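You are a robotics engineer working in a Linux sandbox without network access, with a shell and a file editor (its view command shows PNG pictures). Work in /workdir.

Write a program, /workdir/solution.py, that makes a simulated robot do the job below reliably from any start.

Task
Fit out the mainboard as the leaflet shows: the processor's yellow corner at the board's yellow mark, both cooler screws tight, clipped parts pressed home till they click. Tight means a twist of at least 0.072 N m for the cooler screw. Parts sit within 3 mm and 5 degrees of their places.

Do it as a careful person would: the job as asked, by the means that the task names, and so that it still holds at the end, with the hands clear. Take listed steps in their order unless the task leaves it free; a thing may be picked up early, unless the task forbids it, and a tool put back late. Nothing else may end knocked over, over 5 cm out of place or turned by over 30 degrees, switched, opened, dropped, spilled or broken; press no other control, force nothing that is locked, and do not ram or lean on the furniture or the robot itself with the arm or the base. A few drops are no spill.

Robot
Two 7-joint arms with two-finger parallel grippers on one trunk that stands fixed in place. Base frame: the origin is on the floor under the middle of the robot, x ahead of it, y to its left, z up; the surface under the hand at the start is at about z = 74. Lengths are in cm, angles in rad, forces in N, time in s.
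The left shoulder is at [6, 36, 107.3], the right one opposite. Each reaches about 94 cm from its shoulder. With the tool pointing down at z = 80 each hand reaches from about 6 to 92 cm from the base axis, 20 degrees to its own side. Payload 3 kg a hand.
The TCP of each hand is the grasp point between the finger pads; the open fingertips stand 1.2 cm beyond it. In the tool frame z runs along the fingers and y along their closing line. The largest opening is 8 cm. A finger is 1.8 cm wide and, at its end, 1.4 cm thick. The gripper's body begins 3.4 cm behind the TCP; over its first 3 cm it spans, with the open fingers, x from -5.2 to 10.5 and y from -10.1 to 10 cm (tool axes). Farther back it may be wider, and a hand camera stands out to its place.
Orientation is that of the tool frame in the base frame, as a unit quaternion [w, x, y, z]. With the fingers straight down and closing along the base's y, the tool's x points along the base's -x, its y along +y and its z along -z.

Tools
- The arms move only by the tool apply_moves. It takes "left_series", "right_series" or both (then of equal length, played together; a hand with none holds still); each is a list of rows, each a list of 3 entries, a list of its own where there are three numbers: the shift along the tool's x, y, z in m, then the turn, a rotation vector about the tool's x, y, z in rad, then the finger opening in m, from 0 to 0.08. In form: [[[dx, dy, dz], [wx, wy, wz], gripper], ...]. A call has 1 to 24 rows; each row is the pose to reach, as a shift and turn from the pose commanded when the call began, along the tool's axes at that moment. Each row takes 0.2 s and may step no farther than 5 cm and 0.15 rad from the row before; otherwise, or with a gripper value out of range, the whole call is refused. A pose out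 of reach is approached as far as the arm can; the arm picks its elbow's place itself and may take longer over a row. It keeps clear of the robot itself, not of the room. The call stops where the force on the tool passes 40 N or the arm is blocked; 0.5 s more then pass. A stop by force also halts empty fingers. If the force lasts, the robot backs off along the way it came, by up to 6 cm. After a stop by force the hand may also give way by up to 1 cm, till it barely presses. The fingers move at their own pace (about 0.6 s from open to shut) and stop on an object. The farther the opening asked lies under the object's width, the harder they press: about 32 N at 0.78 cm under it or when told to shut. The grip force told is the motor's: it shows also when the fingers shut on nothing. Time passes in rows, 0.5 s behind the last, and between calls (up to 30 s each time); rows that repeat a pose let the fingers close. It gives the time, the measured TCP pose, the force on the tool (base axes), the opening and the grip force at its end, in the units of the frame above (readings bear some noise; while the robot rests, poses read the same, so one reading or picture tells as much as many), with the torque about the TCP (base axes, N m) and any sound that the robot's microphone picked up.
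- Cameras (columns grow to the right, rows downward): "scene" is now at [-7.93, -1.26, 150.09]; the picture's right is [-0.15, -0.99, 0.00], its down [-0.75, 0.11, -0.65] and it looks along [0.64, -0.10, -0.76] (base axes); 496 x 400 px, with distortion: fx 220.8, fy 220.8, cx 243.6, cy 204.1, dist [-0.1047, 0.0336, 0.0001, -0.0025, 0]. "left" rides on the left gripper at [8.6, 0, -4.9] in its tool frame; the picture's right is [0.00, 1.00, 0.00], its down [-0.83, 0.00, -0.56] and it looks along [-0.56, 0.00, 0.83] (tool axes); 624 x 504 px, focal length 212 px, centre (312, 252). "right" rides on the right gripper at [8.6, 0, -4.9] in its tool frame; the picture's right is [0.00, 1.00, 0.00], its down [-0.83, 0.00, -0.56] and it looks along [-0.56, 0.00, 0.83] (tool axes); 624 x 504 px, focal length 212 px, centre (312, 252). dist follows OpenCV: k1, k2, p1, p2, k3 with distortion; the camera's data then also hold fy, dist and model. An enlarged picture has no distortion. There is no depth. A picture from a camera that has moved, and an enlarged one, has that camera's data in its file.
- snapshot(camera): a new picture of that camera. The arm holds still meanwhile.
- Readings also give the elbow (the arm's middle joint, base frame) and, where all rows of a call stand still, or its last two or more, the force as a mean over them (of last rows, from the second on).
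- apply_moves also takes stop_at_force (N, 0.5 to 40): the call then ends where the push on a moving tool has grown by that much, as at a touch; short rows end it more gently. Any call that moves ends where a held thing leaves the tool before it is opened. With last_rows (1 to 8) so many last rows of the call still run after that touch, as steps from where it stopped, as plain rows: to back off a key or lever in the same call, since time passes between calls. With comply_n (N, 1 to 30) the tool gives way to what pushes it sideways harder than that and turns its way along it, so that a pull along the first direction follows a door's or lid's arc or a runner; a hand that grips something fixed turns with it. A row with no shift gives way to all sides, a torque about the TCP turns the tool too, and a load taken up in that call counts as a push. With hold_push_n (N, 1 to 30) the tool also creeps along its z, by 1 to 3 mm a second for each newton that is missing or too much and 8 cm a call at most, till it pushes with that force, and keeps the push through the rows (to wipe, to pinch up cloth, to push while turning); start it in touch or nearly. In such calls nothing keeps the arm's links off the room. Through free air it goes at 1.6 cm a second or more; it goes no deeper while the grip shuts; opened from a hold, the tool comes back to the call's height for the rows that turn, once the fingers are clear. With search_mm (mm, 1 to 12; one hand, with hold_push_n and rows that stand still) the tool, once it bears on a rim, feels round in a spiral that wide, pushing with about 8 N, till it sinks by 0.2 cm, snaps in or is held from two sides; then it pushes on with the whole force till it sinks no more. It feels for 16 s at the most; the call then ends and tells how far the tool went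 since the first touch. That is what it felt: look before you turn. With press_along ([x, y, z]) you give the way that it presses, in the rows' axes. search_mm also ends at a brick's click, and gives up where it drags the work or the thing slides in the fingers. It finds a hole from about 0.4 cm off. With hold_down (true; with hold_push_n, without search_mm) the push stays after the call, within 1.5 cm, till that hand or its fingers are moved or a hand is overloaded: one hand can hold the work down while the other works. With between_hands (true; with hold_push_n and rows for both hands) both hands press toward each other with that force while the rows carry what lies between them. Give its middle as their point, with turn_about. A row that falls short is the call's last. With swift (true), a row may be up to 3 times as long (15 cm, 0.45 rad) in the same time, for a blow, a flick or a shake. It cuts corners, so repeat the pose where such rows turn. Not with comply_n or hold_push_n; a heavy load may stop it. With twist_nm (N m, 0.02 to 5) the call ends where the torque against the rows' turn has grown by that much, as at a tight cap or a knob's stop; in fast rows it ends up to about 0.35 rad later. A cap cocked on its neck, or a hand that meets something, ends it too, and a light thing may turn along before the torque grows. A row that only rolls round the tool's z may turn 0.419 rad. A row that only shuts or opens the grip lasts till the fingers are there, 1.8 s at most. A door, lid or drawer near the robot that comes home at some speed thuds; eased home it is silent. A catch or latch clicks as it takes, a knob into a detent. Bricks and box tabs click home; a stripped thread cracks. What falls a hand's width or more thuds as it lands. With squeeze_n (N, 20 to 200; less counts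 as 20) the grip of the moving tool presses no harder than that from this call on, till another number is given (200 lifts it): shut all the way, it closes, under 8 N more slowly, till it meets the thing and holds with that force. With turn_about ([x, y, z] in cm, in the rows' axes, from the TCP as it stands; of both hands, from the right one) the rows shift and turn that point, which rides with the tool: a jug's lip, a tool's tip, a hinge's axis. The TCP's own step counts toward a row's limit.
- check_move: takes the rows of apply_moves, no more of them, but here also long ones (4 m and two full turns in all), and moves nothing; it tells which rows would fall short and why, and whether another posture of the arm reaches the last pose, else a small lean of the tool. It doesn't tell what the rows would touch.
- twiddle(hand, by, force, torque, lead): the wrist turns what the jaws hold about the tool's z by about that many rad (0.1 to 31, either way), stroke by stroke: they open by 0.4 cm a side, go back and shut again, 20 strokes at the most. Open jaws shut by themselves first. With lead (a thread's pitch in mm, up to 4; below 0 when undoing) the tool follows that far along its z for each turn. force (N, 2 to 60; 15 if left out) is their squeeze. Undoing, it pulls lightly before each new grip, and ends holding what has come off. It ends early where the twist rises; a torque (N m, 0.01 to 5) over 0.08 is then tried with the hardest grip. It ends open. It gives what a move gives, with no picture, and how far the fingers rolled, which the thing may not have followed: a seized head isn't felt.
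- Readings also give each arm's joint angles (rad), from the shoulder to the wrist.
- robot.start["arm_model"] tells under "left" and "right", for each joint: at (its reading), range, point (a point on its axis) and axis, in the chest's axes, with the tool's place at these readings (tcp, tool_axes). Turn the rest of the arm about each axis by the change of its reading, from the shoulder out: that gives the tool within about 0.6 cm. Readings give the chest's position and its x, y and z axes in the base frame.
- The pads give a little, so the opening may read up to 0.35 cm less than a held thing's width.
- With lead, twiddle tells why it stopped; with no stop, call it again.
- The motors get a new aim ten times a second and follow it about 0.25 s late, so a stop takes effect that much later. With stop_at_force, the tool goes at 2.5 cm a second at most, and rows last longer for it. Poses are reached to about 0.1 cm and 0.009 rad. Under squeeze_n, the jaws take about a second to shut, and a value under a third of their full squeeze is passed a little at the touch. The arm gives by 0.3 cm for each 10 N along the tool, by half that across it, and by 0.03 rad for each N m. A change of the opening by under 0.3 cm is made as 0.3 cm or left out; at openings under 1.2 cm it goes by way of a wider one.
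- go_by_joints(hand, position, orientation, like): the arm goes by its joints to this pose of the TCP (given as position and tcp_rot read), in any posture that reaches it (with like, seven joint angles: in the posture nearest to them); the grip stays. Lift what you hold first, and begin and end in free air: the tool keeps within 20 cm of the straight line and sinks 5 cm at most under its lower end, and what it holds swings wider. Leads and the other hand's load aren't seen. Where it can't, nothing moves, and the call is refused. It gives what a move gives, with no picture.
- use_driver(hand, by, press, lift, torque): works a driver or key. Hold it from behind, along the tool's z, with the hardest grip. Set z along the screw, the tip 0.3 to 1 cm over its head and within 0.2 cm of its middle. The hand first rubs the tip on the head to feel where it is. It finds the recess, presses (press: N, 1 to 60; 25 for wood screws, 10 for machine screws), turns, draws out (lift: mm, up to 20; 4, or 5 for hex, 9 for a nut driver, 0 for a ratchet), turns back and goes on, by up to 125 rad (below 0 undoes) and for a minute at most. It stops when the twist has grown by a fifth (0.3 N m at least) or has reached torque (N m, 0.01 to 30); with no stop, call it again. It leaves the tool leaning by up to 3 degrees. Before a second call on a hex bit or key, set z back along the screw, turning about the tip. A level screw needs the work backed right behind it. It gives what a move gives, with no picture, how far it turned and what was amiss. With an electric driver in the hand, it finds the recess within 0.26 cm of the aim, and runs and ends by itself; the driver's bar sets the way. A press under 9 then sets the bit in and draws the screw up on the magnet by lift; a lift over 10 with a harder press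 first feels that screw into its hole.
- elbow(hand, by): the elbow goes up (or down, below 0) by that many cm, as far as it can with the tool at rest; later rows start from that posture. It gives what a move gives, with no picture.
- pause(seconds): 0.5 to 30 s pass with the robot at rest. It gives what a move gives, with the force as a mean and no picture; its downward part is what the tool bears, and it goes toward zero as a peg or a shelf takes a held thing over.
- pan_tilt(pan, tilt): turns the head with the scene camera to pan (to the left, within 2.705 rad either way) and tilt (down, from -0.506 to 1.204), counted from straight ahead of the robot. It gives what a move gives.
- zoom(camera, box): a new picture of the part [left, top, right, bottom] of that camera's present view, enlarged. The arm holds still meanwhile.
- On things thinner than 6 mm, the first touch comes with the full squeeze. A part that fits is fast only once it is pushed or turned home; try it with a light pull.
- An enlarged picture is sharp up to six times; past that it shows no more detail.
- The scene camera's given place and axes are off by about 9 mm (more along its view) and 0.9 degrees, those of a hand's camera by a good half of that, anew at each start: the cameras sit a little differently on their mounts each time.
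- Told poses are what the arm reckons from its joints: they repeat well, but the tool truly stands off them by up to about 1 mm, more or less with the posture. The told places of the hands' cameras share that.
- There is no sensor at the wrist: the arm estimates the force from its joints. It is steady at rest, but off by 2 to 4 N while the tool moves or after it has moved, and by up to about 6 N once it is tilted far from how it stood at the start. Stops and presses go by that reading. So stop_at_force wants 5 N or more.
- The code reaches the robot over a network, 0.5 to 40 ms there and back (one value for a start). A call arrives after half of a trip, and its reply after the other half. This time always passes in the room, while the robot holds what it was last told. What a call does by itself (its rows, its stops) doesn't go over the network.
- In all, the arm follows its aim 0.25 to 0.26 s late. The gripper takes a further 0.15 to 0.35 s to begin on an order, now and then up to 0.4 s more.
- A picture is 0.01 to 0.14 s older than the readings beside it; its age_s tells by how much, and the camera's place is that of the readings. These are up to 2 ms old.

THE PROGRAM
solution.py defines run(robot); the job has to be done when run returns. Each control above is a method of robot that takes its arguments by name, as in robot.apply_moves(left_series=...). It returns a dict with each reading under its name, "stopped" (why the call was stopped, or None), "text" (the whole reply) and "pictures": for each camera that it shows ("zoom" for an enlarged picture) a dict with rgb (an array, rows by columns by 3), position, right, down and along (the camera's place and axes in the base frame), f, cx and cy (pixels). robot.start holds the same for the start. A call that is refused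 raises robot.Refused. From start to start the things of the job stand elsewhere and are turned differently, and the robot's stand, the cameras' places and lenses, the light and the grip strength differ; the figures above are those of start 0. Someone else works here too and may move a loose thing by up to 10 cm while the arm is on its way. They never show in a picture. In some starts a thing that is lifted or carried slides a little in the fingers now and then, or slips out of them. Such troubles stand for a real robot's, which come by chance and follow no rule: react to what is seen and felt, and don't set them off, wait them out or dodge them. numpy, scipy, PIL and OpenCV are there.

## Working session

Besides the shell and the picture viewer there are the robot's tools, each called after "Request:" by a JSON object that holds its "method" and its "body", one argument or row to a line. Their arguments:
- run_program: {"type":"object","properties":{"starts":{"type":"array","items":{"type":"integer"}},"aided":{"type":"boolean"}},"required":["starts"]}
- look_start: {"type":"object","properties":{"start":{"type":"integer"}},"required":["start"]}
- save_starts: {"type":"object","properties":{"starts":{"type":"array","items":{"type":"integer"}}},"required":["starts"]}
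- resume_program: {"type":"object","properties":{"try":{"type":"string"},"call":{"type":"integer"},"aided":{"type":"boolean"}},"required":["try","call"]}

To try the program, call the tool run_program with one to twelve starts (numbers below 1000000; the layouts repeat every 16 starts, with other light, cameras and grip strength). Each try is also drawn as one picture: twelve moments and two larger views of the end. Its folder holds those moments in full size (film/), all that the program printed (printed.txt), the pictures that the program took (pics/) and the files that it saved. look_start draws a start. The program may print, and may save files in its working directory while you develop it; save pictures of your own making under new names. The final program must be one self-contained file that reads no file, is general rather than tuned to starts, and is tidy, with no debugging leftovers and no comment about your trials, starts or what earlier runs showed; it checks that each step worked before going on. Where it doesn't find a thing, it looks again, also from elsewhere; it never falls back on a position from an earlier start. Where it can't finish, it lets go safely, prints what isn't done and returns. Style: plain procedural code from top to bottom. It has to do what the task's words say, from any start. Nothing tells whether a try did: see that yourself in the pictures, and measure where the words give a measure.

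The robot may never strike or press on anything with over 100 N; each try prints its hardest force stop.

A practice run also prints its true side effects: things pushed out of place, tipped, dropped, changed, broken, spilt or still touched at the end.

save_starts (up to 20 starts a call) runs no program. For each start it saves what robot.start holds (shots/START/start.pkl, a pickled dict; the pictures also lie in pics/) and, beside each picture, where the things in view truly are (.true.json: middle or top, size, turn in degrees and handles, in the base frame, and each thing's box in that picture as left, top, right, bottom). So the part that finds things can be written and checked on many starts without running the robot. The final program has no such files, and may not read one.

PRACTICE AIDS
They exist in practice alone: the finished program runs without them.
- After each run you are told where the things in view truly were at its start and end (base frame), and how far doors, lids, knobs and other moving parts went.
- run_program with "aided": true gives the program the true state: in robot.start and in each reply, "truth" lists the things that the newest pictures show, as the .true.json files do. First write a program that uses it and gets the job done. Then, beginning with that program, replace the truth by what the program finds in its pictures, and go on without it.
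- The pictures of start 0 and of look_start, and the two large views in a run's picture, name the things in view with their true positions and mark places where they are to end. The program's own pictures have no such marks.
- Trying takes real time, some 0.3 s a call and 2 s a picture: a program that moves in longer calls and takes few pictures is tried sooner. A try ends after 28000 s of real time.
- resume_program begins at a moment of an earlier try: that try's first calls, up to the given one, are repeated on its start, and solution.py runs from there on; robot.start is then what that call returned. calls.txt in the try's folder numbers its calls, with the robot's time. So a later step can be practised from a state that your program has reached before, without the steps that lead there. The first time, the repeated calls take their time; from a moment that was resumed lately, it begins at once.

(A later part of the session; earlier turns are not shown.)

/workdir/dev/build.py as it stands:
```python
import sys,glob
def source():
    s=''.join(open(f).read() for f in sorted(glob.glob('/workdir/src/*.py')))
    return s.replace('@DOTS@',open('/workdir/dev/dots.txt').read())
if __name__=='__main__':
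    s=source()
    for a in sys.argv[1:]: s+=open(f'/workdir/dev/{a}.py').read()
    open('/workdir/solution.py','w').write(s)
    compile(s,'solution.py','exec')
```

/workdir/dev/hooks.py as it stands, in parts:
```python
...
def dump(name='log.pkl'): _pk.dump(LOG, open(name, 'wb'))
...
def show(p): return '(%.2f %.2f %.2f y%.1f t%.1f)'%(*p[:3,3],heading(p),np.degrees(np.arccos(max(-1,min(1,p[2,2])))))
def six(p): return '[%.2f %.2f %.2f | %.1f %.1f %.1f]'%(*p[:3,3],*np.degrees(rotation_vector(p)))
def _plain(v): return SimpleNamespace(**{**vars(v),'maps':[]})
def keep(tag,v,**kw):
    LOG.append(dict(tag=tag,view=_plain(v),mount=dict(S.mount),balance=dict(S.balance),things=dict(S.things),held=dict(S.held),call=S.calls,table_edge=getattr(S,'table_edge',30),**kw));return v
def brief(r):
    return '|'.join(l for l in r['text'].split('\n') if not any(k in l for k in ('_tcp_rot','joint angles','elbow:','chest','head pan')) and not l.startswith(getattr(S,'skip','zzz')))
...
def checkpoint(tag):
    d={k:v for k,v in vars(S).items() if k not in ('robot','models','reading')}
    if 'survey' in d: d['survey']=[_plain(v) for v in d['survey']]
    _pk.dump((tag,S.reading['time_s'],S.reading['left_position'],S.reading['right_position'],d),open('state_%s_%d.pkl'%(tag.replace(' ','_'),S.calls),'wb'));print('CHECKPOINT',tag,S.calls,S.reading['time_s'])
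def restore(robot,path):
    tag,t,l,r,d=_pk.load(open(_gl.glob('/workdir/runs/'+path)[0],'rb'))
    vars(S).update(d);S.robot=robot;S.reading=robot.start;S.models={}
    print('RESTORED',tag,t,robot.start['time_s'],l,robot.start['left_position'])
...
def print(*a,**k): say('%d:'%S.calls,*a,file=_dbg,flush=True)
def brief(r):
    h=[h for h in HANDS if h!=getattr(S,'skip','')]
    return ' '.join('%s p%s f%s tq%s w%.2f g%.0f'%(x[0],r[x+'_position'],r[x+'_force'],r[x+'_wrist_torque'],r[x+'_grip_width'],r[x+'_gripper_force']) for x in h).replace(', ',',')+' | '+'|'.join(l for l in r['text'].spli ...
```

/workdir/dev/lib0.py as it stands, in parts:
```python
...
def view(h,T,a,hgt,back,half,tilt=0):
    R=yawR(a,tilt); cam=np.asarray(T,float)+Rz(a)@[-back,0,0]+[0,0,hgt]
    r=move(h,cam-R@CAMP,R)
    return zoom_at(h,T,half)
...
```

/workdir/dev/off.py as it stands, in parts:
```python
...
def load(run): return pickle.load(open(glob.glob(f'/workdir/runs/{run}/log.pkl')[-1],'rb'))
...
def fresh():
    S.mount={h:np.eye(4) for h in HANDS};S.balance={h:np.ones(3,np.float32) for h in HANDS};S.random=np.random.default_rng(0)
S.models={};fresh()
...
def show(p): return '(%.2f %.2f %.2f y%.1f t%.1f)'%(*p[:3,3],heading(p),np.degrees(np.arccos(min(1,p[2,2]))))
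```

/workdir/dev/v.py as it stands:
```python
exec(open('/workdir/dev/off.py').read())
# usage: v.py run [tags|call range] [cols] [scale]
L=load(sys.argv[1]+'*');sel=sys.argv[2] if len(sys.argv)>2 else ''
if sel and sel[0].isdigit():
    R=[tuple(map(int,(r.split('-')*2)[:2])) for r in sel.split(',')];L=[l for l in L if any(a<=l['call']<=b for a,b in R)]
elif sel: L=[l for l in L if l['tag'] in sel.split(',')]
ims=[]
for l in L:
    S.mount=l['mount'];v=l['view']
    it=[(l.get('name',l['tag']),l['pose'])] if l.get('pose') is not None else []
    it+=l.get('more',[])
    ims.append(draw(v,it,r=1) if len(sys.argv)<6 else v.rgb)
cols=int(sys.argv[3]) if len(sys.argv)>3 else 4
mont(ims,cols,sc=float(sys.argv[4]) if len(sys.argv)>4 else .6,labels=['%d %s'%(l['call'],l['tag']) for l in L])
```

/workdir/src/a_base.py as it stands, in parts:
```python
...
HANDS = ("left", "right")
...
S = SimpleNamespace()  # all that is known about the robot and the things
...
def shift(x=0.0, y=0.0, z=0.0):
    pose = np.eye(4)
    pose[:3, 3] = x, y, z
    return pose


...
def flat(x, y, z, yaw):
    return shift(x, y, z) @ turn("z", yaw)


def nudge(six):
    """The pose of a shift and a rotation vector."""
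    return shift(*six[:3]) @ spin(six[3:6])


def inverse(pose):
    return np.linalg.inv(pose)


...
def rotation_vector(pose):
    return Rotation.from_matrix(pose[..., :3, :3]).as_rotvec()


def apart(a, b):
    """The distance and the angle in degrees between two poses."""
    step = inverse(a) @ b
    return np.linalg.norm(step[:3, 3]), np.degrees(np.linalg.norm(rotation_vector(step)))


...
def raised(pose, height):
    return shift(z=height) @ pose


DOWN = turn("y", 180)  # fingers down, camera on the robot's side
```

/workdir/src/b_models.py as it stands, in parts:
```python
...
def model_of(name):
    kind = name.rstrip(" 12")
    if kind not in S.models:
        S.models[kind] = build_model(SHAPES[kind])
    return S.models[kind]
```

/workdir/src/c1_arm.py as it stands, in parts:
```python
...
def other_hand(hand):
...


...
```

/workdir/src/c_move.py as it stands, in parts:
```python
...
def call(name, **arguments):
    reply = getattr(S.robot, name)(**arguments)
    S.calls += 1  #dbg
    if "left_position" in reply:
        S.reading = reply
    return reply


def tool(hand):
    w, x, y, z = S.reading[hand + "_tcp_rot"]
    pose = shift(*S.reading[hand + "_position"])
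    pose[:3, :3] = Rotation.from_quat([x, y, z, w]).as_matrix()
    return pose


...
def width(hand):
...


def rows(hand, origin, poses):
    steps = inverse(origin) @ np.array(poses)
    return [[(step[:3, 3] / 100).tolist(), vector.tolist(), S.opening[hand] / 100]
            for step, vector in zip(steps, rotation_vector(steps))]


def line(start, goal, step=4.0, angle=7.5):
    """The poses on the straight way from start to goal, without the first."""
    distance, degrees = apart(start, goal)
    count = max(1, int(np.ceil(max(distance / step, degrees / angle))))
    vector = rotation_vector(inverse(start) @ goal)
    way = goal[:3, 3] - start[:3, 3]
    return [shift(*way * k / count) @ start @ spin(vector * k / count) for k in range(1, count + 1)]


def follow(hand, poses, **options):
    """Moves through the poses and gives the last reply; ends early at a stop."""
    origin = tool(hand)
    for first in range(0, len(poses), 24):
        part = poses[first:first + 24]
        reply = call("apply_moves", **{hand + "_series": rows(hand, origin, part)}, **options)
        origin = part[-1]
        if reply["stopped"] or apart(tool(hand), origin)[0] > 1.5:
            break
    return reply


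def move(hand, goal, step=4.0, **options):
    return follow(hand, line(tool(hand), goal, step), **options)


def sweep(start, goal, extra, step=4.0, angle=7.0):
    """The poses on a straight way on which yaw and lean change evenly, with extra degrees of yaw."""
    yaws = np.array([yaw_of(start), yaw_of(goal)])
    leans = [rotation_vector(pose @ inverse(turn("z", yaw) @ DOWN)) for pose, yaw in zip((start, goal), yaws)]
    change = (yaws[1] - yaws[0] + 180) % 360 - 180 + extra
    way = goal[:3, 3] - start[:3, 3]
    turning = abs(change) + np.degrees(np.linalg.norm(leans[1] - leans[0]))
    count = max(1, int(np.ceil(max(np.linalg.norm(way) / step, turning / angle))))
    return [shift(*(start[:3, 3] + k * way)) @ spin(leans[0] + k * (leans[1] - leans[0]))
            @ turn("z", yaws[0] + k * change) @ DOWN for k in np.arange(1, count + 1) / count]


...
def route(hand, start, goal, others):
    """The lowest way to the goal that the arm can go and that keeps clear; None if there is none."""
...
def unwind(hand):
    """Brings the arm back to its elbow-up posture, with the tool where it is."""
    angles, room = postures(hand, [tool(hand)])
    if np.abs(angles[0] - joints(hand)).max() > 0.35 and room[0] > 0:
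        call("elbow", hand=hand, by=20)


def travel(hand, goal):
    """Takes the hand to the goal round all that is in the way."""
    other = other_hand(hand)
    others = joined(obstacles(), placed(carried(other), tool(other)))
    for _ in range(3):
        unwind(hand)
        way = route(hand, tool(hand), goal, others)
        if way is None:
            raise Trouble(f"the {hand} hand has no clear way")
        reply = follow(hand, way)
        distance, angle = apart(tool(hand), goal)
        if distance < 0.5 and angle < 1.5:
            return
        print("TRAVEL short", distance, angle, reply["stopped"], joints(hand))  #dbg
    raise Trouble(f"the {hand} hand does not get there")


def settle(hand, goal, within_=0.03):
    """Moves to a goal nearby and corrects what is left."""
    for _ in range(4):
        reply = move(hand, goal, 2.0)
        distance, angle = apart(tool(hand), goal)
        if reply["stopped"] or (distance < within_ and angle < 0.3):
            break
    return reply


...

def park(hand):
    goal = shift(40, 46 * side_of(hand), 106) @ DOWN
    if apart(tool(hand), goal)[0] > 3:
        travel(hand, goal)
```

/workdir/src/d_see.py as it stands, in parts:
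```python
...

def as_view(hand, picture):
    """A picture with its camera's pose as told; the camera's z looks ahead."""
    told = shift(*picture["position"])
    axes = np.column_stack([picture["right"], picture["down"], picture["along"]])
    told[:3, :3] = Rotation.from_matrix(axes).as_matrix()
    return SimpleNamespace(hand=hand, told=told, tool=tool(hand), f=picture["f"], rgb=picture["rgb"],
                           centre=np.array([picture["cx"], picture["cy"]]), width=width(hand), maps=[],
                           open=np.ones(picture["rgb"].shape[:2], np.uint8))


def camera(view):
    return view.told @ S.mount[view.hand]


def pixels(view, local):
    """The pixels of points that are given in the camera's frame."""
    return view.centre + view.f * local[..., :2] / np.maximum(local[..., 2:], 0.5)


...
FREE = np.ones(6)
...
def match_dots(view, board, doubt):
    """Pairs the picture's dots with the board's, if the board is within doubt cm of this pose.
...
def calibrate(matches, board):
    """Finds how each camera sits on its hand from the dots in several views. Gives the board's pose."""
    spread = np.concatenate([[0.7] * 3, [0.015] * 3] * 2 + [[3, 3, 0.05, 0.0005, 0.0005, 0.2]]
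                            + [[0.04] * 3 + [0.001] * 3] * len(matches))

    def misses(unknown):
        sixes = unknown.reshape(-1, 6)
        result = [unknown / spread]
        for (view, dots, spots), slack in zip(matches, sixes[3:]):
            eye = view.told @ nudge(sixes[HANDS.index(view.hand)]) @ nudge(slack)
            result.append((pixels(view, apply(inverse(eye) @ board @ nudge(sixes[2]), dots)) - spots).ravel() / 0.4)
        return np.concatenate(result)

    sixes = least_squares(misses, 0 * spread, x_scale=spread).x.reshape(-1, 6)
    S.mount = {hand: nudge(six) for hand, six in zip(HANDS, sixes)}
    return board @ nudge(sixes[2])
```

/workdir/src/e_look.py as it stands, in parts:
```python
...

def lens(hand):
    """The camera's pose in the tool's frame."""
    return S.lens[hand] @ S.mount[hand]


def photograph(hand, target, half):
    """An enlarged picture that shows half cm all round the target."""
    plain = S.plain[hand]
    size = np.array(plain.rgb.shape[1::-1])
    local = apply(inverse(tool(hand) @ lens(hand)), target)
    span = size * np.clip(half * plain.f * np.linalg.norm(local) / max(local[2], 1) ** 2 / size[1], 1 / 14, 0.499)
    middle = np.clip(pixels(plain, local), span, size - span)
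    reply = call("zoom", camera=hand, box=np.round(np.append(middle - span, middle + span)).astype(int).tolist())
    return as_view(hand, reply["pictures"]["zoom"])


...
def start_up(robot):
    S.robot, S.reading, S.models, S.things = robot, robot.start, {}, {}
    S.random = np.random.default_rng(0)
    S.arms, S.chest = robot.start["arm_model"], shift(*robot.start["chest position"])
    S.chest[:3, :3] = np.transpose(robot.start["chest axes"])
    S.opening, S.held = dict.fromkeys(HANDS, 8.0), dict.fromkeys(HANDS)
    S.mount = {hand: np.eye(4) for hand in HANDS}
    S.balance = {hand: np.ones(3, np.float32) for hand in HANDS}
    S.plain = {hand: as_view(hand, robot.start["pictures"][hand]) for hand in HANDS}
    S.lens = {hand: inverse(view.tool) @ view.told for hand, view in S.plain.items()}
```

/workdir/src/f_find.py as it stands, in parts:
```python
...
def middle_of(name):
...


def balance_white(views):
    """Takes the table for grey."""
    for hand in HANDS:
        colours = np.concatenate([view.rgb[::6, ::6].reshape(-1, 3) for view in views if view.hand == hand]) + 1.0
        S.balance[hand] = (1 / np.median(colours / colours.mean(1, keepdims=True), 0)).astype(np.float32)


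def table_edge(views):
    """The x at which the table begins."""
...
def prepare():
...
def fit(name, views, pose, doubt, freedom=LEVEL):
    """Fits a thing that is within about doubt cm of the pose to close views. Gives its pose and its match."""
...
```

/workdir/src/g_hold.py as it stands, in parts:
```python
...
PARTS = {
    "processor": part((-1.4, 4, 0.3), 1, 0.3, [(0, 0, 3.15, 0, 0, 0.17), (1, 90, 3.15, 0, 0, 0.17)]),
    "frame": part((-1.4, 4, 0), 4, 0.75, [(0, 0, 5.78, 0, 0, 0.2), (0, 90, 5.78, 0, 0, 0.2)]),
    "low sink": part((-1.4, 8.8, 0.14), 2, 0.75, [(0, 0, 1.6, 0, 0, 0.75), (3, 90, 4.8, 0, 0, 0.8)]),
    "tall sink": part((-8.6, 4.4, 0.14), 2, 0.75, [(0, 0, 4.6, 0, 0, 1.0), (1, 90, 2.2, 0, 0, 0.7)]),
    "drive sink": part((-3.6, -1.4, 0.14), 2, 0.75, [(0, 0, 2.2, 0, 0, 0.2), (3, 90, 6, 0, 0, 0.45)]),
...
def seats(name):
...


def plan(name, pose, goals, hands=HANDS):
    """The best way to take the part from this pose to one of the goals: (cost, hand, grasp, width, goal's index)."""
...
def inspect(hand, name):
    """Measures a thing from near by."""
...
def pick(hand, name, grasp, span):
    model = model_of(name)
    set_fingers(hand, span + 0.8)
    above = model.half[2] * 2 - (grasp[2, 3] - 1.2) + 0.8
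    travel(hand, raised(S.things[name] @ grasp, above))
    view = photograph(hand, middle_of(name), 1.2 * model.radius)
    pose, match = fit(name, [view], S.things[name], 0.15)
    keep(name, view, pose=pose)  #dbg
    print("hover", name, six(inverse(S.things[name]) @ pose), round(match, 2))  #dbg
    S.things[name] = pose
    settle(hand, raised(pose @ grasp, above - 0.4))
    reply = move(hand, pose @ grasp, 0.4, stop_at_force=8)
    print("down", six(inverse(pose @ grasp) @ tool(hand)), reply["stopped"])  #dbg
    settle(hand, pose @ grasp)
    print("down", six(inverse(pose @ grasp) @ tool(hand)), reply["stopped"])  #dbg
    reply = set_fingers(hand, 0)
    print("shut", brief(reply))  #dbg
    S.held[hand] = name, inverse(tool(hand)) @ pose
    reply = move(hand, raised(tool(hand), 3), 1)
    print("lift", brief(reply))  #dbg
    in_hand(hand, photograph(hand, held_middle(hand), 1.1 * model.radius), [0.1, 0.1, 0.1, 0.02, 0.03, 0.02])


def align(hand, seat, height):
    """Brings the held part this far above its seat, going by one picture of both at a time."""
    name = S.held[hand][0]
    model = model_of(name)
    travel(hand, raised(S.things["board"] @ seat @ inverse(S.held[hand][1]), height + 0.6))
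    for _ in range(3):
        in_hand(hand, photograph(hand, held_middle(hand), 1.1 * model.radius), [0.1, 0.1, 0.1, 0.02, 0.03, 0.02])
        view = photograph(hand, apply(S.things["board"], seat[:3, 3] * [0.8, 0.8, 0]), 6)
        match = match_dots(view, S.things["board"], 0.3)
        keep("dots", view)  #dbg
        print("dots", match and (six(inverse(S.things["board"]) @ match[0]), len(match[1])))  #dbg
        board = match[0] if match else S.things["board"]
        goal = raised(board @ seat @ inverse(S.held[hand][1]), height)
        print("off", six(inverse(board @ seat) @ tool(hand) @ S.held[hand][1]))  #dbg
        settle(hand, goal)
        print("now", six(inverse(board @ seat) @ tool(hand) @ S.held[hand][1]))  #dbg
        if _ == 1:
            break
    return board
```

```bash
cd /workdir && cat runs/015_start5/debug.txt
```

```text
41: RESTORED prepared 77.1 77.1 [54.54, -18.13, 87.33] [54.55, -18.12, 87.33]
42: move (0, 0, 0) 80.6 [-0.03 -0.08 0.09 | -0.3 -0.2 -0.2]
42: ['stopped', 'text', '10.08 times; it has an f, cx and cy of its own', 'pictures'] 10.08 times; it has an f, cx and cy of its own
42:   zoom None [-0.01 -0.11 0.10 | -0.4 -0.4 -0.1] 0.044 None
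43:   pause 81.6 [-0.04 -0.08 0.06 | -0.3 -0.3 -0.2] [50.01, 9.91, 83.94] [1.3, 0.7, -0.5]
43:   zoom None [-0.02 -0.11 0.08 | -0.4 -0.4 -0.1] 0.039 None
44:   pause 83.7 [-0.04 -0.08 0.06 | -0.3 -0.3 -0.2] [50.01, 9.91, 83.94] [1.3, 0.7, -0.5]
44:   zoom None [-0.02 -0.11 0.08 | -0.4 -0.4 -0.1] 0.022 None
45:   pause 86.7 [-0.04 -0.08 0.06 | -0.3 -0.3 -0.1] [50.01, 9.91, 83.94] [1.5, 0.6, -0.5]
46: move (0, 0, -3) 87.4 [-0.04 -0.01 -0.04 | 0.2 0.1 -0.2]
46:   zoom None [-0.01 -0.04 -0.06 | 0.3 -0.0 -0.1] 0.032 None
47:   pause 88.4 [-0.04 0.00 -0.05 | 0.2 0.1 -0.1] [50.04, 9.99, 81.05] [0.6, 0.6, 0.4]
47:   zoom None [0.00 -0.03 -0.06 | 0.2 -0.0 -0.1] 0.027 None
48:   pause 90.4 [-0.04 0.00 -0.05 | 0.2 0.1 -0.1] [50.04, 9.99, 81.05] [0.6, 0.7, 0.2]
48:   zoom None [0.00 -0.03 -0.06 | 0.2 -0.0 -0.1] 0.044 None
49:   pause 93.5 [-0.04 0.00 -0.05 | 0.2 0.1 -0.1] [50.04, 9.99, 81.05] [0.7, 0.7, 0.4]
50: move (0.1, 0, -3) 94.3 [0.04 -0.04 -0.01 | -0.1 0.1 0.3]
50:   zoom None [0.05 -0.05 0.00 | -0.1 0.1 0.3] 0.02 None
51:   pause 95.3 [0.06 -0.01 0.05 | 0.0 0.2 0.1] [50.04, 10.01, 80.95] [0.2, 0.2, -1.0]
51:   zoom None [0.08 -0.02 0.04 | -0.1 0.1 0.2] 0.039 None
52:   pause 97.3 [0.06 -0.01 0.04 | 0.0 0.2 0.1] [50.04, 10.01, 80.96] [0.2, 0.3, -1.0]
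52:   zoom None [0.07 -0.02 0.04 | -0.1 0.1 0.2] 0.042 None
53:   pause 100.4 [0.06 -0.01 0.04 | 0.0 0.2 0.1] [50.04, 10.01, 80.96] [0.3, 0.3, -1.0]
54: move (0.1, 0.1, -3) 101.9 [-0.03 0.01 0.03 | -0.2 -0.3 0.1]
54:   zoom None [-0.01 -0.01 0.01 | -0.2 -0.4 0.2] 0.044 None
55:   pause 102.9 [-0.02 0.02 0.03 | -0.2 -0.3 0.1] [50.13, 10.11, 80.97] [0.3, 2.8, 0.1]
55:   zoom None [-0.00 0.01 0.01 | -0.2 -0.4 0.2] 0.029 None
56:   pause 104.9 [-0.02 0.02 0.03 | -0.2 -0.3 0.1] [50.13, 10.11, 80.97] [0.4, 2.8, 0.1]
56:   zoom None [-0.00 0.00 0.02 | -0.2 -0.4 0.2] 0.045 None
57:   pause 107.9 [-0.02 0.02 0.03 | -0.2 -0.3 0.1] [50.13, 10.11, 80.97] [0.4, 2.8, 0.1]
58: move (0.1, 0.1, -3.5) 108.7 [0.05 0.00 -0.08 | 0.0 0.2 -0.3]
58:   zoom None [0.06 -0.02 -0.09 | -0.0 0.1 -0.3] 0.045 None
59:   pause 109.7 [0.07 0.01 -0.08 | 0.0 0.2 -0.3] [50.04, 10.13, 80.58] [0.3, 1.5, -0.3]
59:   zoom None [0.06 -0.01 -0.10 | -0.1 0.1 -0.3] 0.04 None
60:   pause 111.7 [0.07 0.01 -0.08 | 0.0 0.2 -0.3] [50.04, 10.13, 80.58] [0.4, 1.6, -0.3]
60:   zoom None [0.06 -0.01 -0.10 | -0.1 0.1 -0.3] 0.023 None
61:   pause 114.7 [0.07 0.01 -0.08 | 0.0 0.2 -0.3] [50.04, 10.13, 80.58] [0.1, 1.6, -0.3]
62: move (5, 5, -2) 115.6 [-0.10 0.05 -0.02 | 0.5 0.1 0.3]
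62:   zoom None [-0.06 0.03 -0.01 | 0.4 -0.0 0.3] 0.023 None
63:   pause 116.7 [-0.07 0.04 -0.01 | 0.3 -0.1 0.3] [55.08, 15.01, 82.01] [0.4, 1.1, -1.1]
63:   zoom None [-0.02 0.02 -0.02 | 0.3 -0.1 0.3] 0.041 None
64:   pause 118.7 [-0.07 0.04 0.00 | 0.3 -0.1 0.3] [55.08, 15.01, 82.0] [0.4, 1.1, -0.9]
64:   zoom None [-0.02 0.02 -0.02 | 0.3 -0.1 0.3] 0.034 None
65:   pause 121.7 [-0.07 0.04 0.00 | 0.3 -0.1 0.3] [55.08, 15.01, 82.0] [0.4, 1.1, -1.1]
66: move (5, 5, -2.2) 122.4 [0.02 -0.03 0.01 | -0.2 0.2 -0.2]
66:   zoom None [0.06 -0.04 0.01 | -0.2 0.1 -0.2] 0.035 None
67:   pause 123.4 [0.02 -0.02 -0.02 | -0.1 0.1 -0.2] [54.98, 14.99, 81.82] [0.5, 1.4, -0.9]
67:   zoom None [0.06 -0.03 -0.02 | -0.2 0.1 -0.2] 0.019 None
68:   pause 125.5 [0.02 -0.02 -0.01 | -0.1 0.1 -0.2] [54.98, 14.99, 81.81] [0.5, 1.3, -1.0]
68:   zoom None [0.07 -0.03 -0.02 | -0.2 0.1 -0.2] 0.036 None
69:   pause 128.5 [0.02 -0.02 -0.01 | -0.1 0.1 -0.2] [54.98, 14.99, 81.81] [0.5, 1.3, -0.8]
```

```bash
cd /workdir && cat > dev/e6.py <<'EOF'
def run(robot):
    try:
        restore(robot,'013_start5/state_prepared*');h='left'
        g0=flat(50,10,86,-20)@DOWN
        move(h,g0);cur=g0
        def go(d,n=1,still=0,**kw):
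            nonlocal cur
            g=shift(*d)@cur
            P=[shift(*np.array(d)*k/n)@cur for k in range(1,n+1)]+[g]*still
            r=call('apply_moves',left_series=rows(h,cur,P),**kw);cur=g
            print(d,n,still,r['time_s'],six(inverse(g)@tool(h)),r['left_force'])
        for k in range(8): go((0,0,-.3))
        for k in range(4): go((0,0,0))
        for k in range(3): go((0,0,1),5);go((0,0,-1),5)
        for k in range(6): go((0,0,-.3),3,4)
        for k in range(6): go((.03,0,0),1,2)
        for k in range(3): go((0,0,1),5);go((0,0,-1),10,stop_at_force=8)
    finally: dump()
EOF
python3 dev/build.py hooks e6
```

```text
(no output)
```

Request:
{"method": "resume_program", "body": {
  "try": "013_start5",
  "call": 41
}}

```text
start 5: the program ran to its end; ended at 128 s after 37 calls; force stops 0; side effects: none; picture: runs/016_start5/film.png
truly, at the start (base frame, cm): bare mainboard middle [55.7, -10.1, 76.1], turned 4.0 degrees; processor middle [44.9, 7.0, 75.7], turned -81.0 degrees; socket frame middle [45.0, 21.2, 74.4], turned -138.0 degrees; processor cooler middle [73.7, 11.1, 75.8], turned -107.0 degrees; tall regulator heat sink middle [54.3, 20.3, 75.1], turned -86.0 degrees; low regulator heat sink middle [76.9, -4.8, 74.7], turned 18.0 degrees; chipset heat sink middle [56.4, 39.6, 74.6], turned -96.0 degrees; drive heat sink middle [72.6, 33.7, 74.5], turned 76.0 degrees; cooler screw middle [53.9, 6.5, 75.5], turned -71.0 degrees; cooler screw middle [56.3, 16.2, 74.4], turned 82.0 degrees; cooler fan middle [56.7, 30.2, 74.7], turned -37.0 degrees; memory stick middle [47.8, -34.6, 76.3], turned 165.0 degrees; memory stick middle [52.1, -35.7, 76.3], turned 165.0 degrees; video card middle [61.1, -42.9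, 77.0], turned 76.0 degrees; network card middle [57.7, -37.7, 77.6], turned -105.0 degrees; cross screwdriver middle [80.4, -42.6, 84.1], turned -85.0 degrees
truly, at the end (base frame, cm): bare mainboard middle [55.7, -10.1, 76.1], turned 4.0 degrees; processor middle [44.9, 7.0, 75.7], turned -81.0 degrees; socket frame middle [45.0, 21.2, 74.4], turned -138.0 degrees; processor cooler middle [73.7, 11.1, 75.8], turned -107.0 degrees; tall regulator heat sink middle [54.3, 20.3, 75.1], turned -86.0 degrees; low regulator heat sink middle [76.9, -4.8, 74.7], turned 18.0 degrees; chipset heat sink middle [56.4, 39.6, 74.6], turned -96.0 degrees; drive heat sink middle [72.6, 33.7, 74.5], turned 76.0 degrees; cooler screw middle [53.9, 6.5, 75.5], turned -71.0 degrees; cooler screw middle [56.3, 16.2, 74.4], turned 82.0 degrees; cooler fan middle [56.7, 30.2, 74.7], turned -37.0 degrees; memory stick middle [47.8, -34.6, 76.3], turned 165.0 degrees; memory stick middle [52.1, -35.7, 76.3], turned 165.0 degrees; video card middle [61.1, -42.9, 77.0], turned 76.0 degrees; network card middle [57.7, -37.7, 77.6], turned -105.0 degrees; screw block middle [55.6, 7.1, 74.7], turned 19.0 degrees
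```

```bash
cd /workdir && cat runs/016_start5/debug.txt
```

```text
41: RESTORED prepared 77.1 77.1 [54.54, -18.13, 87.33] [54.55, -18.12, 87.33]
43: (0, 0, -0.3) 1 0 80.5 [0.01 -0.04 0.00 | -0.1 -0.5 0.0] [0.4, 1.3, -1.3]
44: (0, 0, -0.3) 1 0 81.3 [-0.00 -0.03 -0.01 | -0.1 -0.5 0.0] [1.6, 0.7, -1.0]
45: (0, 0, -0.3) 1 0 82.0 [0.02 -0.03 -0.01 | -0.1 -0.5 0.0] [0.5, 0.2, -0.8]
46: (0, 0, -0.3) 1 0 82.7 [0.00 -0.02 0.05 | -0.1 -0.5 0.0] [0.6, 1.4, -2.1]
47: (0, 0, -0.3) 1 0 83.4 [-0.03 -0.02 0.02 | -0.1 -0.5 0.0] [1.7, 1.1, -1.7]
48: (0, 0, -0.3) 1 0 84.1 [-0.03 -0.04 0.01 | -0.1 -0.5 0.0] [1.0, 2.0, -1.1]
49: (0, 0, -0.3) 1 0 84.8 [-0.05 -0.03 0.03 | -0.1 -0.5 0.0] [-0.6, 1.6, 0.1]
50: (0, 0, -0.3) 1 0 85.6 [-0.02 -0.03 0.03 | -0.1 -0.5 0.0] [0.3, 1.0, 0.0]
51: (0, 0, 0) 1 0 86.3 [-0.03 -0.03 0.02 | -0.1 -0.5 0.0] [0.3, 0.8, -0.2]
52: (0, 0, 0) 1 0 87.0 [-0.03 -0.03 0.02 | -0.1 -0.5 0.0] [0.2, 0.9, -0.1]
53: (0, 0, 0) 1 0 87.7 [-0.03 -0.03 0.02 | -0.1 -0.5 0.0] [0.1, 1.0, -0.2]
54: (0, 0, 0) 1 0 88.4 [-0.03 -0.03 0.02 | -0.1 -0.5 0.0] [0.2, 1.0, -0.2]
55: (0, 0, 1) 5 0 90.0 [-0.04 -0.05 0.03 | -0.1 -0.5 0.0] [0.3, -0.2, -1.6]
56: (0, 0, -1) 5 0 91.5 [-0.05 -0.01 -0.03 | -0.1 -0.5 0.0] [1.2, 1.2, -2.0]
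57: (0, 0, 1) 5 0 93.0 [-0.02 -0.05 -0.01 | -0.1 -0.5 0.0] [0.7, 1.9, -2.6]
58: (0, 0, -1) 5 0 94.5 [-0.05 -0.05 -0.01 | -0.1 -0.5 0.0] [1.3, 0.6, -1.0]
59: (0, 0, 1) 5 0 96.0 [-0.04 -0.06 0.01 | -0.1 -0.5 0.0] [0.7, 1.1, -1.8]
60: (0, 0, -1) 5 0 97.5 [-0.05 -0.00 -0.02 | -0.1 -0.5 0.0] [0.0, 2.2, -1.5]
61: (0, 0, -0.3) 3 4 99.5 [-0.04 -0.02 -0.04 | -0.1 -0.5 0.0] [1.2, 2.5, 0.1]
62: (0, 0, -0.3) 3 4 101.4 [-0.06 -0.02 -0.02 | -0.1 -0.5 0.0] [0.4, 1.7, -0.9]
63: (0, 0, -0.3) 3 4 103.3 [-0.01 -0.03 0.01 | -0.1 -0.5 0.0] [1.3, 0.6, -0.7]
64: (0, 0, -0.3) 3 4 105.2 [-0.04 -0.03 -0.01 | -0.1 -0.5 0.0] [-0.1, 1.0, -0.4]
65: (0, 0, -0.3) 3 4 107.1 [-0.04 -0.02 0.00 | -0.1 -0.5 0.0] [0.7, 1.0, -0.6]
66: (0, 0, -0.3) 3 4 109.0 [-0.06 -0.01 -0.02 | -0.1 -0.5 0.0] [0.1, 1.5, -0.9]
67: (0.03, 0, 0) 1 2 110.2 [-0.03 -0.02 -0.02 | -0.1 -0.5 0.0] [0.1, 1.5, -1.0]
68: (0.03, 0, 0) 1 2 111.3 [-0.00 -0.03 -0.02 | -0.1 -0.5 0.0] [0.1, 1.5, -1.1]
69: (0.03, 0, 0) 1 2 112.4 [-0.06 -0.03 -0.01 | -0.1 -0.5 0.0] [-0.5, 0.8, -1.4]
70: (0.03, 0, 0) 1 2 113.5 [-0.04 -0.04 -0.01 | -0.1 -0.5 0.0] [-0.5, 0.9, -1.3]
71: (0.03, 0, 0) 1 2 114.6 [-0.01 -0.05 -0.01 | -0.1 -0.5 0.0] [-0.5, 0.8, -1.4]
72: (0.03, 0, 0) 1 2 115.7 [-0.07 -0.02 -0.02 | -0.1 -0.5 0.0] [-1.1, 1.2, -1.2]
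73: (0, 0, 1) 5 0 117.2 [-0.08 -0.00 -0.04 | -0.1 -0.5 0.0] [-0.1, 0.3, -2.4]
74: (0, 0, -1) 10 0 119.8 [-0.06 -0.01 -0.03 | -0.1 -0.5 0.0] [0.3, 0.9, -1.2]
75: (0, 0, 1) 5 0 121.3 [-0.05 -0.00 0.03 | -0.1 -0.5 0.0] [-0.2, 0.5, -2.6]
76: (0, 0, -1) 10 0 123.8 [-0.05 0.02 0.01 | -0.1 -0.5 0.0] [0.5, 1.4, -0.3]
77: (0, 0, 1) 5 0 125.5 [-0.04 -0.04 0.00 | -0.1 -0.5 0.0] [0.7, 0.3, -1.4]
78: (0, 0, -1) 10 0 128.0 [-0.04 -0.05 0.01 | -0.1 -0.5 0.0] [-0.7, -0.3, -0.9]
```

```bash
cd /workdir && cat > /tmp/x.py <<'EOF'
exec(open('/workdir/dev/off.py').read())
for run in ('013_start5','013_start0'):
  L=load(run)+(load('014*') if run[-1]=='5' else [])
  for h in HANDS:
    V=[l['view'] for l in L if l['view'].hand==h]
    # told = tool@c + b
    A=np.vstack([np.c_[v.tool[:3,:3],np.eye(3)] for v in V]);y=np.concatenate([v.told[:3,3]-v.tool[:3,3] for v in V])
    x=np.linalg.lstsq(A,y,rcond=1e-3)[0];print(run,h,len(V),x,(y-A@x).reshape(-1,3).std(0))
  B=[l['view'] for l in L if l['tag']=='board'];b=L[-1]['things']['board']
  for mode in (0,1):
    fresh();lens={h:inverse(v.tool)@v.told for h in HANDS for v in B if v.hand==h}
    W=[SimpleNamespace(**{**vars(v),'told':v.tool@lens[v.hand] if mode else v.told}) for v in B]
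    M=[(v,*match_dots(v,b,1.5)[1:]) for v in W];b2=calibrate(M,b)
    E=np.array([(inverse(b2)@match_dots(v,b2,.3)[0])[:3,3] for v in W]);print(mode,show(b2),E.std(0),[ (lens[h]@S.mount[h])[:3,3] for h in HANDS])
    if run[-1]=='5':
        for l in L:
            if l['tag']=='dots':
                v=l['view'];v=SimpleNamespace(**{**vars(v),'told':v.tool@lens[v.hand] if mode else v.told});print((inverse(b2)@match_dots(v,b2,.3)[0])[:3,3],end=' ')
        print()
EOF
python3 /tmp/x.py
```

```text
013_start5 left 12 [ 8.59  -0.011 -4.919  0.014  0.014 -0.019] [0.012 0.015 0.02 ]
013_start5 right 21 [ 8.6    0.002 -4.868 -0.061  0.085 -0.141] [0.013 0.018 0.014]
0 (55.72 -10.02 75.58 y3.9 t0.1) [0.028 0.038 0.028] [array([ 8.244, -0.094, -3.981]), array([ 8.521, -0.444, -5.062])]
[-0.051  0.095  0.023] [-0.063  0.116  0.01 ] [-0.098  0.017  0.033] [-0.099 -0.009  0.027] 
1 (55.73 -10.06 75.60 y3.8 t0.1) [0.02  0.027 0.021] [array([ 8.213, -0.075, -3.985]), array([ 8.57 , -0.509, -5.043])]
[-0.031  0.035  0.024] [-0.019  0.034  0.026] [-0.039 -0.021  0.006] [-0.048 -0.03   0.014] 
013_start0 left 10 [ 8.615  0.    -4.779 -0.009  0.002  0.126] [0.014 0.009 0.014]
013_start0 right 7 [ 8.599  0.001 -4.853 -0.091 -0.02  -0.101] [0.01  0.01  0.009]
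0 (58.59 -14.32 75.59 y173.1 t0.0) [0.021 0.021 0.017] [array([ 8.614, -0.128, -5.378]), array([ 8.388, -0.028, -4.118])]
1 (58.62 -14.30 75.61 y173.1 t0.0) [0.006 0.012 0.01 ] [array([ 8.599, -0.071, -5.397]), array([ 8.381, -0.064, -4.165])]
```

```bash
cd /workdir && python3 - <<'EOF'
s=open('/workdir/src/c_move.py').read()
s=s.replace('''    if "left_position" in reply:
        S.reading = reply
    return reply
''','''    if "left_position" in reply:
        S.reading, S.resting = reply, name == "pause"
    return reply


def rest():
    """Lets the arms come to rest."""
    if not S.resting:
        call("pause", seconds=0.5)
''')
i=s.index('def rows(');j=s.index('def line(')
s=s[:i]+'''def rows(hand, poses):
    """The rows for these poses. Tiny turns are left out, as every turn ends with an error of its own."""
    steps = inverse(S.aim[hand]) @ np.array(poses)
    turns = rotation_vector(steps)
    turns *= np.linalg.norm(turns, axis=1).max() > 0.004
    S.aim[hand] = S.aim[hand] @ nudge(np.append(steps[-1, :3, 3], turns[-1]))
    return [[(step[:3, 3] / 100).tolist(), vector.tolist(), S.opening[hand] / 100]
            for step, vector in zip(steps, turns)]


def review_aim(hand, trust):
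    """Draws the reckoning of the commanded pose toward the measured one."""
    distance, angle = apart(S.aim[hand], tool(hand))
    step = inverse(S.aim[hand]) @ tool(hand)
    shares = np.repeat([1 if distance > 0.15 else 1 - trust, 1 if angle > 0.9 else 0.25], 3)
    S.aim[hand] = S.aim[hand] @ nudge(shares * np.append(step[:3, 3], rotation_vector(step)))


'''+s[j:]
i=s.index('def follow(');j=s.index('def sweep(')
s=s[:i]+'''def follow(hand, poses, **options):
    """Moves through the poses and gives the last reply; ends early at a stop."""
    for first in range(0, len(poses), 24):
        reply = call("apply_moves", **{hand + "_series": rows(hand, poses[first:first + 24])}, **options)
        short = apart(tool(hand), S.aim[hand])[0] > 1.5
        review_aim(hand, 0 if reply["stopped"] or "hold_push_n" in options else 0.65)
        if reply["stopped"] or short:
            break
    return reply


def move(hand, goal, step=4.0, **options):
    return follow(hand, line(S.aim[hand], goal, step), **options)


def stay(hand, count=1, **options):
    return follow(hand, [S.aim[hand]] * count, **options)


'''+s[j:]
i=s.index('def settle(');j=s.index('def park(')
s=s[:i]+'''def settle(hand, goal, within_=0.04):
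    """Moves to a goal nearby and corrects what is left."""
    for _ in range(4):
        distance, angle = apart(tool(hand), goal)
        if distance < within_ and angle < 0.35:
            break
        if move(hand, goal, 2.0)["stopped"]:
            break
        rest()


def set_fingers(hand, opening, **options):
    S.opening[hand] = float(np.clip(opening, 0, 8))
    return stay(hand, **options)


'''+s[j:]
s=s.replace("way = route(hand, tool(hand), goal, others)","way = route(hand, S.aim[hand], goal, others)")
s=s.replace('''        call("elbow", hand=hand, by=20)
''','''        call("elbow", hand=hand, by=20)
        review_aim(hand, 0)
''')
open('/workdir/src/c_move.py','w').write(s)

s=open('/workdir/src/d_see.py').read()
i=s.index('def as_view(');j=s.index('def pixels(')
s=s[:i]+'''def as_view(hand, picture):
    return SimpleNamespace(hand=hand, tool=tool(hand), width=width(hand), rgb=picture["rgb"], f=picture["f"],
                           centre=np.array([picture["cx"], picture["cy"]]), maps=[],
                           open=np.ones(picture["rgb"].shape[:2], np.uint8))


def camera(view):
    """The camera's pose; its z looks ahead."""
    return view.tool @ S.mount[view.hand]


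'''+s[j:]
s=s.replace("eye = view.told @ nudge(sixes[HANDS.index(view.hand)]) @ nudge(slack)","eye = camera(view) @ nudge(sixes[HANDS.index(view.hand)]) @ nudge(slack)")
s=s.replace("S.mount = {hand: nudge(six) for hand, six in zip(HANDS, sixes)}","S.mount = {hand: S.mount[hand] @ nudge(six) for hand, six in zip(HANDS, sixes)}")
s=s.replace("[[0.04] * 3 + [0.001] * 3] * len(matches)","[[0.025] * 3 + [0.001] * 3] * len(matches)")
open('/workdir/src/d_see.py','w').write(s)

s=open('/workdir/src/e_look.py').read()
i=s.index('def lens(');j=s.index('def photograph(')
s=s[:i]+s[j:]
s=s.replace("lens(hand)","S.mount[hand]")
s=s.replace('''    plain = S.plain[hand]
''','''    rest()
    plain = S.plain[hand]
''')
s=s.replace('''    S.mount = {hand: np.eye(4) for hand in HANDS}
''','''    S.aim, S.resting, S.mount = {hand: tool(hand) for hand in HANDS}, True, {}
''')
s=s.replace('''    S.lens = {hand: inverse(view.tool) @ view.told for hand, view in S.plain.items()}
''','''    for hand in HANDS:
        picture = robot.start["pictures"][hand]
        told = shift(*picture["position"])
        told[:3, :3] = Rotation.from_matrix(np.transpose([picture[k] for k in ("right", "down", "along")])).as_matrix()
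        S.mount[hand] = inverse(tool(hand)) @ told
''')
open('/workdir/src/e_look.py','w').write(s)

s=open('/workdir/dev/off.py').read()
s=s.replace("S.mount={h:np.eye(4) for h in HANDS}","CAM=shift(8.6,0,-4.9);CAM[:3,:3]=np.array([[0,1,0],[-0.8264,0,-0.563],[-0.563,0,0.8264]]).T;S.mount={h:CAM.copy() for h in HANDS}")
s+="def six(p): return '[%.2f %.2f %.2f | %.1f %.1f %.1f]'%(*p[:3,3],*np.degrees(rotation_vector(p)))\n"
open('/workdir/dev/off.py','w').write(s)

s=open('/workdir/src/g_hold.py').read()
s=s.replace('''    settle(hand, pose @ grasp)
    print("down", six(inverse(pose @ grasp) @ tool(hand)), reply["stopped"])  #dbg
''','''    settle(hand, pose @ grasp, 0.06)
''')
s=s.replace("    for _ in range(3):\n        in_hand","    for _ in range(1):\n        in_hand").replace('''        if _ == 1:
            break
''','')
open('/workdir/src/g_hold.py','w').write(s)
s=open('/workdir/dev/hooks.py').read()
s=s.replace('''h=[h for h in HANDS if h!=getattr(S,'skip','')]''','''h=[getattr(S,'hand','left')]''').replace("if not l.startswith(('left_','right_','chest','head pan','time_s'))","if not l.startswith(('left_','right_','chest','head pan','time_s','left joints','right joints'))").replace("'%s p%s f%s tq%s w%.2f g%.0f'%(x[0],r[x+'_position'],","'%s f%s tq%s w%.2f g%.0f'%(x[0],").replace("+' | '+'|'.join(l for","+' | '+'|'.join(l.replace('the force on the tool changed by as much as was asked; the commanded pose now lies on the row\\'s line, as far along as the tool got','FORCE') for")
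open('/workdir/dev/hooks.py','w').write(s)
EOF
cat > dev/e5.py <<'EOF'
def one(name):
    inspect('left' if middle_of(name)[1]>-10 else 'right',name)
    cost,hand,grasp,span,k=plan(name,S.things[name],[S.things['board']@s for s in seats(name)])
    print('plan',name,cost,hand,six(grasp@DOWN),span,k);S.hand=hand
    park(other_hand(hand))
    pick(hand,name,grasp,span)
    seat=seats(name)[k];h=PARTS[name].entry+.3
    board=align(hand,seat,h)
    rel=lambda: six(inverse(board @ seat) @ tool(hand) @ S.held[hand][1])
    r=move(hand,raised(board@seat@inverse(S.held[hand][1]),-.3),.15,stop_at_force=6);print('lower',rel(),brief(r))
    for f in (6,14,24):
        r=stay(hand,5,hold_push_n=f);print('push',f,rel(),brief(r))
    r=call('pause',seconds=1);print('pause',rel(),brief(r))
    S.things[name]=board@seat
    r=set_fingers(hand,span+.4);print('open',rel(),brief(r));S.held[hand]=None
    move(hand,raised(tool(hand),4),1)
    v=photograph(hand,middle_of(name),max(6,model_of(name).radius));m=match_dots(v,board,.3);b=m[0] if m else board
    p,sh=fit(name,[v],b@seat,.15,FREE);keep('after',v,pose=p,name=name);print('after',six(inverse(b@seat)@p),sh)
    checkpoint(name)
def run(robot):
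    try:
        start_up(robot);prepare();checkpoint('prepared')
        for name in list(PARTS)[:7]: one(name)
    finally: dump()
EOF
python3 dev/build.py hooks e5
```

```text
(no output)
```

Request:
{"method": "run_program", "body": {
  "starts": [5]
}}

```text
start 5: the program crashed; ended at 224 s after 158 calls; force stops 0; side effects: none; picture: runs/017_start5/film.png
truly, at the start (base frame, cm): bare mainboard middle [55.7, -10.1, 76.1], turned 4.0 degrees; processor middle [44.9, 7.0, 75.7], turned -81.0 degrees; socket frame middle [45.0, 21.2, 74.4], turned -138.0 degrees; processor cooler middle [73.7, 11.1, 75.8], turned -107.0 degrees; tall regulator heat sink middle [54.3, 20.3, 75.1], turned -86.0 degrees; low regulator heat sink middle [76.9, -4.8, 74.7], turned 18.0 degrees; chipset heat sink middle [56.4, 39.6, 74.6], turned -96.0 degrees; drive heat sink middle [72.6, 33.7, 74.5], turned 76.0 degrees; cooler screw middle [53.9, 6.5, 75.5], turned -71.0 degrees; cooler screw middle [56.3, 16.2, 74.4], turned 82.0 degrees; cooler fan middle [56.7, 30.2, 74.7], turned -37.0 degrees; memory stick middle [47.8, -34.6, 76.3], turned 165.0 degrees; memory stick middle [52.1, -35.7, 76.3], turned 165.0 degrees; video card middle [61.1, -42.9, 77.0], turned 76.0 degrees; network card middle [57.7, -37.7, 77.6], turned -105.0 degrees; cross screwdriver middle [80.4, -42.6, 84.1], turned -85.0 degrees
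truly, at the end (base frame, cm): bare mainboard middle [55.7, -10.1, 76.1], turned 4.0 degrees; processor middle [54.0, -6.2, 76.1], turned 4.0 degrees; socket frame middle [54.0, -6.2, 76.0], turned -176.0 degrees; processor cooler middle [73.7, 11.1, 75.8], turned -107.0 degrees; tall regulator heat sink middle [54.3, 20.3, 75.1], turned -86.0 degrees; low regulator heat sink middle [76.9, -4.8, 74.7], turned 18.0 degrees; chipset heat sink middle [56.4, 39.6, 74.6], turned -96.0 degrees; drive heat sink middle [72.6, 33.7, 74.5], turned 76.0 degrees; cooler screw middle [53.9, 6.5, 75.5], turned -71.0 degrees; cooler screw middle [56.3, 16.2, 74.4], turned 82.0 degrees; cooler fan middle [56.7, 30.2, 74.7], turned -37.0 degrees; memory stick middle [47.8, -34.6, 76.3], turned 165.0 degrees; memory stick middle [52.1, -35.7, 76.3], turned 165.0 degrees; screw block middle [55.6, 7.1, 74.7], turned 19.0 degrees; processor rest middle [44.9, 7.0, 74.7], turned -81.0 degrees; leaflet middle [92.7, -10.1, 87.3], turned -89.0 degrees
Traceback (most recent call last):
  File "solution.py", line 1387, in run
    for name in list(PARTS)[:7]: one(name)
                                 ~~~^^^^^^
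  File "solution.py", line 1366, in one
    inspect('left' if middle_of(name)[1]>-10 else 'right',name)
    ~~~~~~~^^^^^^^^^^^^^^^^^^^^^^^^^^^^^^^^^^^^^^^^^^^^^^^^^^^^
  File "solution.py", line 1269, in inspect
    view = go_and_look(hand, middle_of(name), 11 + model.radius, 1.2 * model.radius + 1)
  File "solution.py", line 994, in go_and_look
    raise Trouble(f"the {hand} camera cannot be brought near")
<run_path>.Trouble: the left camera cannot be brought near
```

```bash
cd /workdir && sed -n '/CHECKPOINT prep/,$p' runs/017_start5/debug.txt; python3 dev/v.py 017 "after,dots" 5 .55
```

```text
49: CHECKPOINT prepared 49 82.8
52: inspect processor (44.97 6.84 75.50 y99.3 t0.0) (45.03 6.96 75.51 y-80.8 t0.0) 0.94
52: plan processor 1.34780192229197 right [0.00 0.00 1.37 | 0.0 -0.0 180.0] 3.15 0
57: hover processor [-0.03 -0.07 0.02 | -0.0 0.0 -0.1] 0.91
66: down [-0.04 -0.05 -0.01 | -0.2 -0.0 0.1] None
73: shut r f[0.3,0.5,2.3] tq[-0.29,0.06,0.07] w3.20 g37 | 
74: lift r f[-1.4,0.1,1.2] tq[-0.23,-0.02,0.02] w3.20 g37 | 
76: in hand processor [0.01 -0.01 0.01 | -0.1 0.0 0.1] 0.92
79: in hand processor [0.01 -0.00 -0.01 | -0.2 -0.1 -0.1] 0.89
80: dots ('[-0.02 0.01 0.02 | 0.1 -0.0 0.1]', 54)
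80: off [0.04 0.02 1.17 | -0.1 -0.1 0.3]
84: now [0.03 0.02 0.61 | -0.1 -0.1 0.3]
85: lower [0.03 0.01 0.09 | -0.1 -0.1 0.3] r f[-1.0,2.3,1.3] tq[-0.44,-0.13,0.08] w3.20 g37 | stopped in row 6 (right hand): FORCE
86: push 6 [0.05 0.03 0.00 | -0.1 -0.2 0.2] r f[-2.1,1.8,5.3] tq[-0.49,-0.13,0.08] w3.20 g37 | 
87: push 14 [0.05 0.04 0.00 | -0.1 -0.2 0.2] r f[-4.1,0.0,12.4] tq[-0.49,-0.02,0.02] w3.20 g37 | 
88: push 24 [0.07 0.04 -0.03 | -0.1 -0.3 0.2] r f[-8.2,-2.9,23.4] tq[-0.49,0.01,0.09] w3.20 g37 | 
89: pause [0.07 0.04 -0.03 | -0.1 -0.3 0.2] r f[-8.2,-2.9,23.3] tq[-0.49,0.0,0.09] w3.20 g37 | 
90: open [0.08 0.05 -0.02 | -0.1 -0.1 0.3] r f[-1.1,1.5,1.8] tq[-0.38,-0.15,0.11] w3.59 g0 | 
93: after [0.06 0.03 0.04 | -0.1 0.1 0.0] 0.9049079754601227
93: CHECKPOINT processor 93 144.8
97: inspect frame (45.11 21.11 74.00 y-138.2 t0.0) (45.06 21.20 74.00 y-138.0 t0.0) 0.93
97: plan frame 1.4779192710246294 right [0.00 0.00 1.40 | 0.0 -0.0 180.0] 5.78 2
103: hover frame [0.01 -0.03 0.00 | 0.0 -0.0 0.0] 0.93
112: down [-0.01 -0.01 -0.06 | -0.1 -0.2 0.1] None
115: shut r f[0.8,1.9,0.4] tq[-0.33,0.0,0.14] w5.66 g37 | 
116: lift r f[0.0,0.3,-0.1] tq[-0.26,-0.05,0.01] w5.66 g37 | 
118: in hand frame [0.01 0.01 -0.01 | 0.0 0.0 0.0] 0.91
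122: in hand frame [0.03 -0.00 -0.02 | -0.1 0.1 -0.0] 0.85
123: dots ('[-0.01 0.04 -0.02 | 0.0 -0.0 0.1]', 37)
123: off [-0.01 0.05 1.67 | 0.0 0.0 0.2]
125: now [-0.01 0.00 1.07 | 0.0 0.0 0.1]
126: lower [-0.01 0.01 0.03 | 0.0 0.0 0.1] r f[-0.4,0.4,2.4] tq[-0.27,0.0,0.05] w5.66 g37 | stopped in row 10 (right hand): FORCE
127: push 6 [-0.01 -0.01 0.01 | -0.3 -0.1 0.1] r f[-1.5,-0.4,6.0] tq[-0.16,0.04,0.06] w5.66 g37 | 
128: push 14 [-0.02 -0.02 -0.00 | -0.3 -0.1 0.1] r f[-3.6,-2.1,13.8] tq[-0.25,0.21,-0.02] w5.66 g37 | 
129: push 24 [-0.02 -0.02 -0.01 | -0.3 -0.1 0.1] r f[-8.0,-4.4,23.5] tq[-0.21,0.25,0.03] w5.66 g37 | 
130: pause [-0.03 -0.02 -0.01 | -0.4 0.1 0.1] r f[-7.4,-4.4,23.1] tq[-0.22,0.27,0.04] w5.66 g37 | 
131: open [-0.06 -0.02 0.04 | -0.6 -0.1 0.1] r f[0.1,1.6,1.7] tq[-0.36,-0.09,0.24] w6.16 g0 | 
134: after [-0.02 -0.00 0.02 | 0.1 0.2 0.1] 0.9722991689750693
134: CHECKPOINT frame 134 197.2
136: TRAVEL short 7.46262240696937 0.2345446129094172 None [-2.075 -1.068  2.258  1.21   0.913  0.967 -0.384]
138: TRAVEL short 7.455271388491096 0.1372722361788035 None [-2.077 -1.068  2.258  1.208  0.913  0.967 -0.384]
140: TRAVEL short 7.455271388491096 0.1372722361788035 None [-2.077 -1.068  2.258  1.208  0.913  0.967 -0.384]
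142: TRAVEL short 4.882126878468449 0.28717765631448733 None [-2.175 -1.063  2.395  1.173  0.911  0.972 -0.845]
144: TRAVEL short 4.8893201572575915 0.26615470925517765 None [-2.173 -1.063  2.395  1.175  0.913  0.972 -0.845]
146: TRAVEL short 4.923459930081516 0.26615470925517765 None [-2.169 -1.058  2.395  1.182  0.913  0.969 -0.848]
148: TRAVEL short 5.004927068601447 49.97069204741267 None [-2.169 -1.058  2.395  1.183  0.915  0.969 -0.848]
150: TRAVEL short 5.004927068601447 49.97069204741267 None [-2.169 -1.058  2.395  1.183  0.915  0.969 -0.85 ]
152: TRAVEL short 5.004927068601447 49.97069204741267 None [-2.169 -1.058  2.395  1.183  0.915  0.969 -0.85 ]
154: TRAVEL short 4.118981428740968 29.150452137759842 None [-2.169 -1.058  2.395  1.183  0.915  0.969 -0.85 ]
156: TRAVEL short 4.118981428740968 29.150452137759842 None [-2.169 -1.058  2.395  1.183  0.915  0.969 -0.85 ]
158: TRAVEL short 4.118981428740968 29.150452137759842 None [-2.169 -1.058  2.395  1.183  0.915  0.969 -0.85 ]
```

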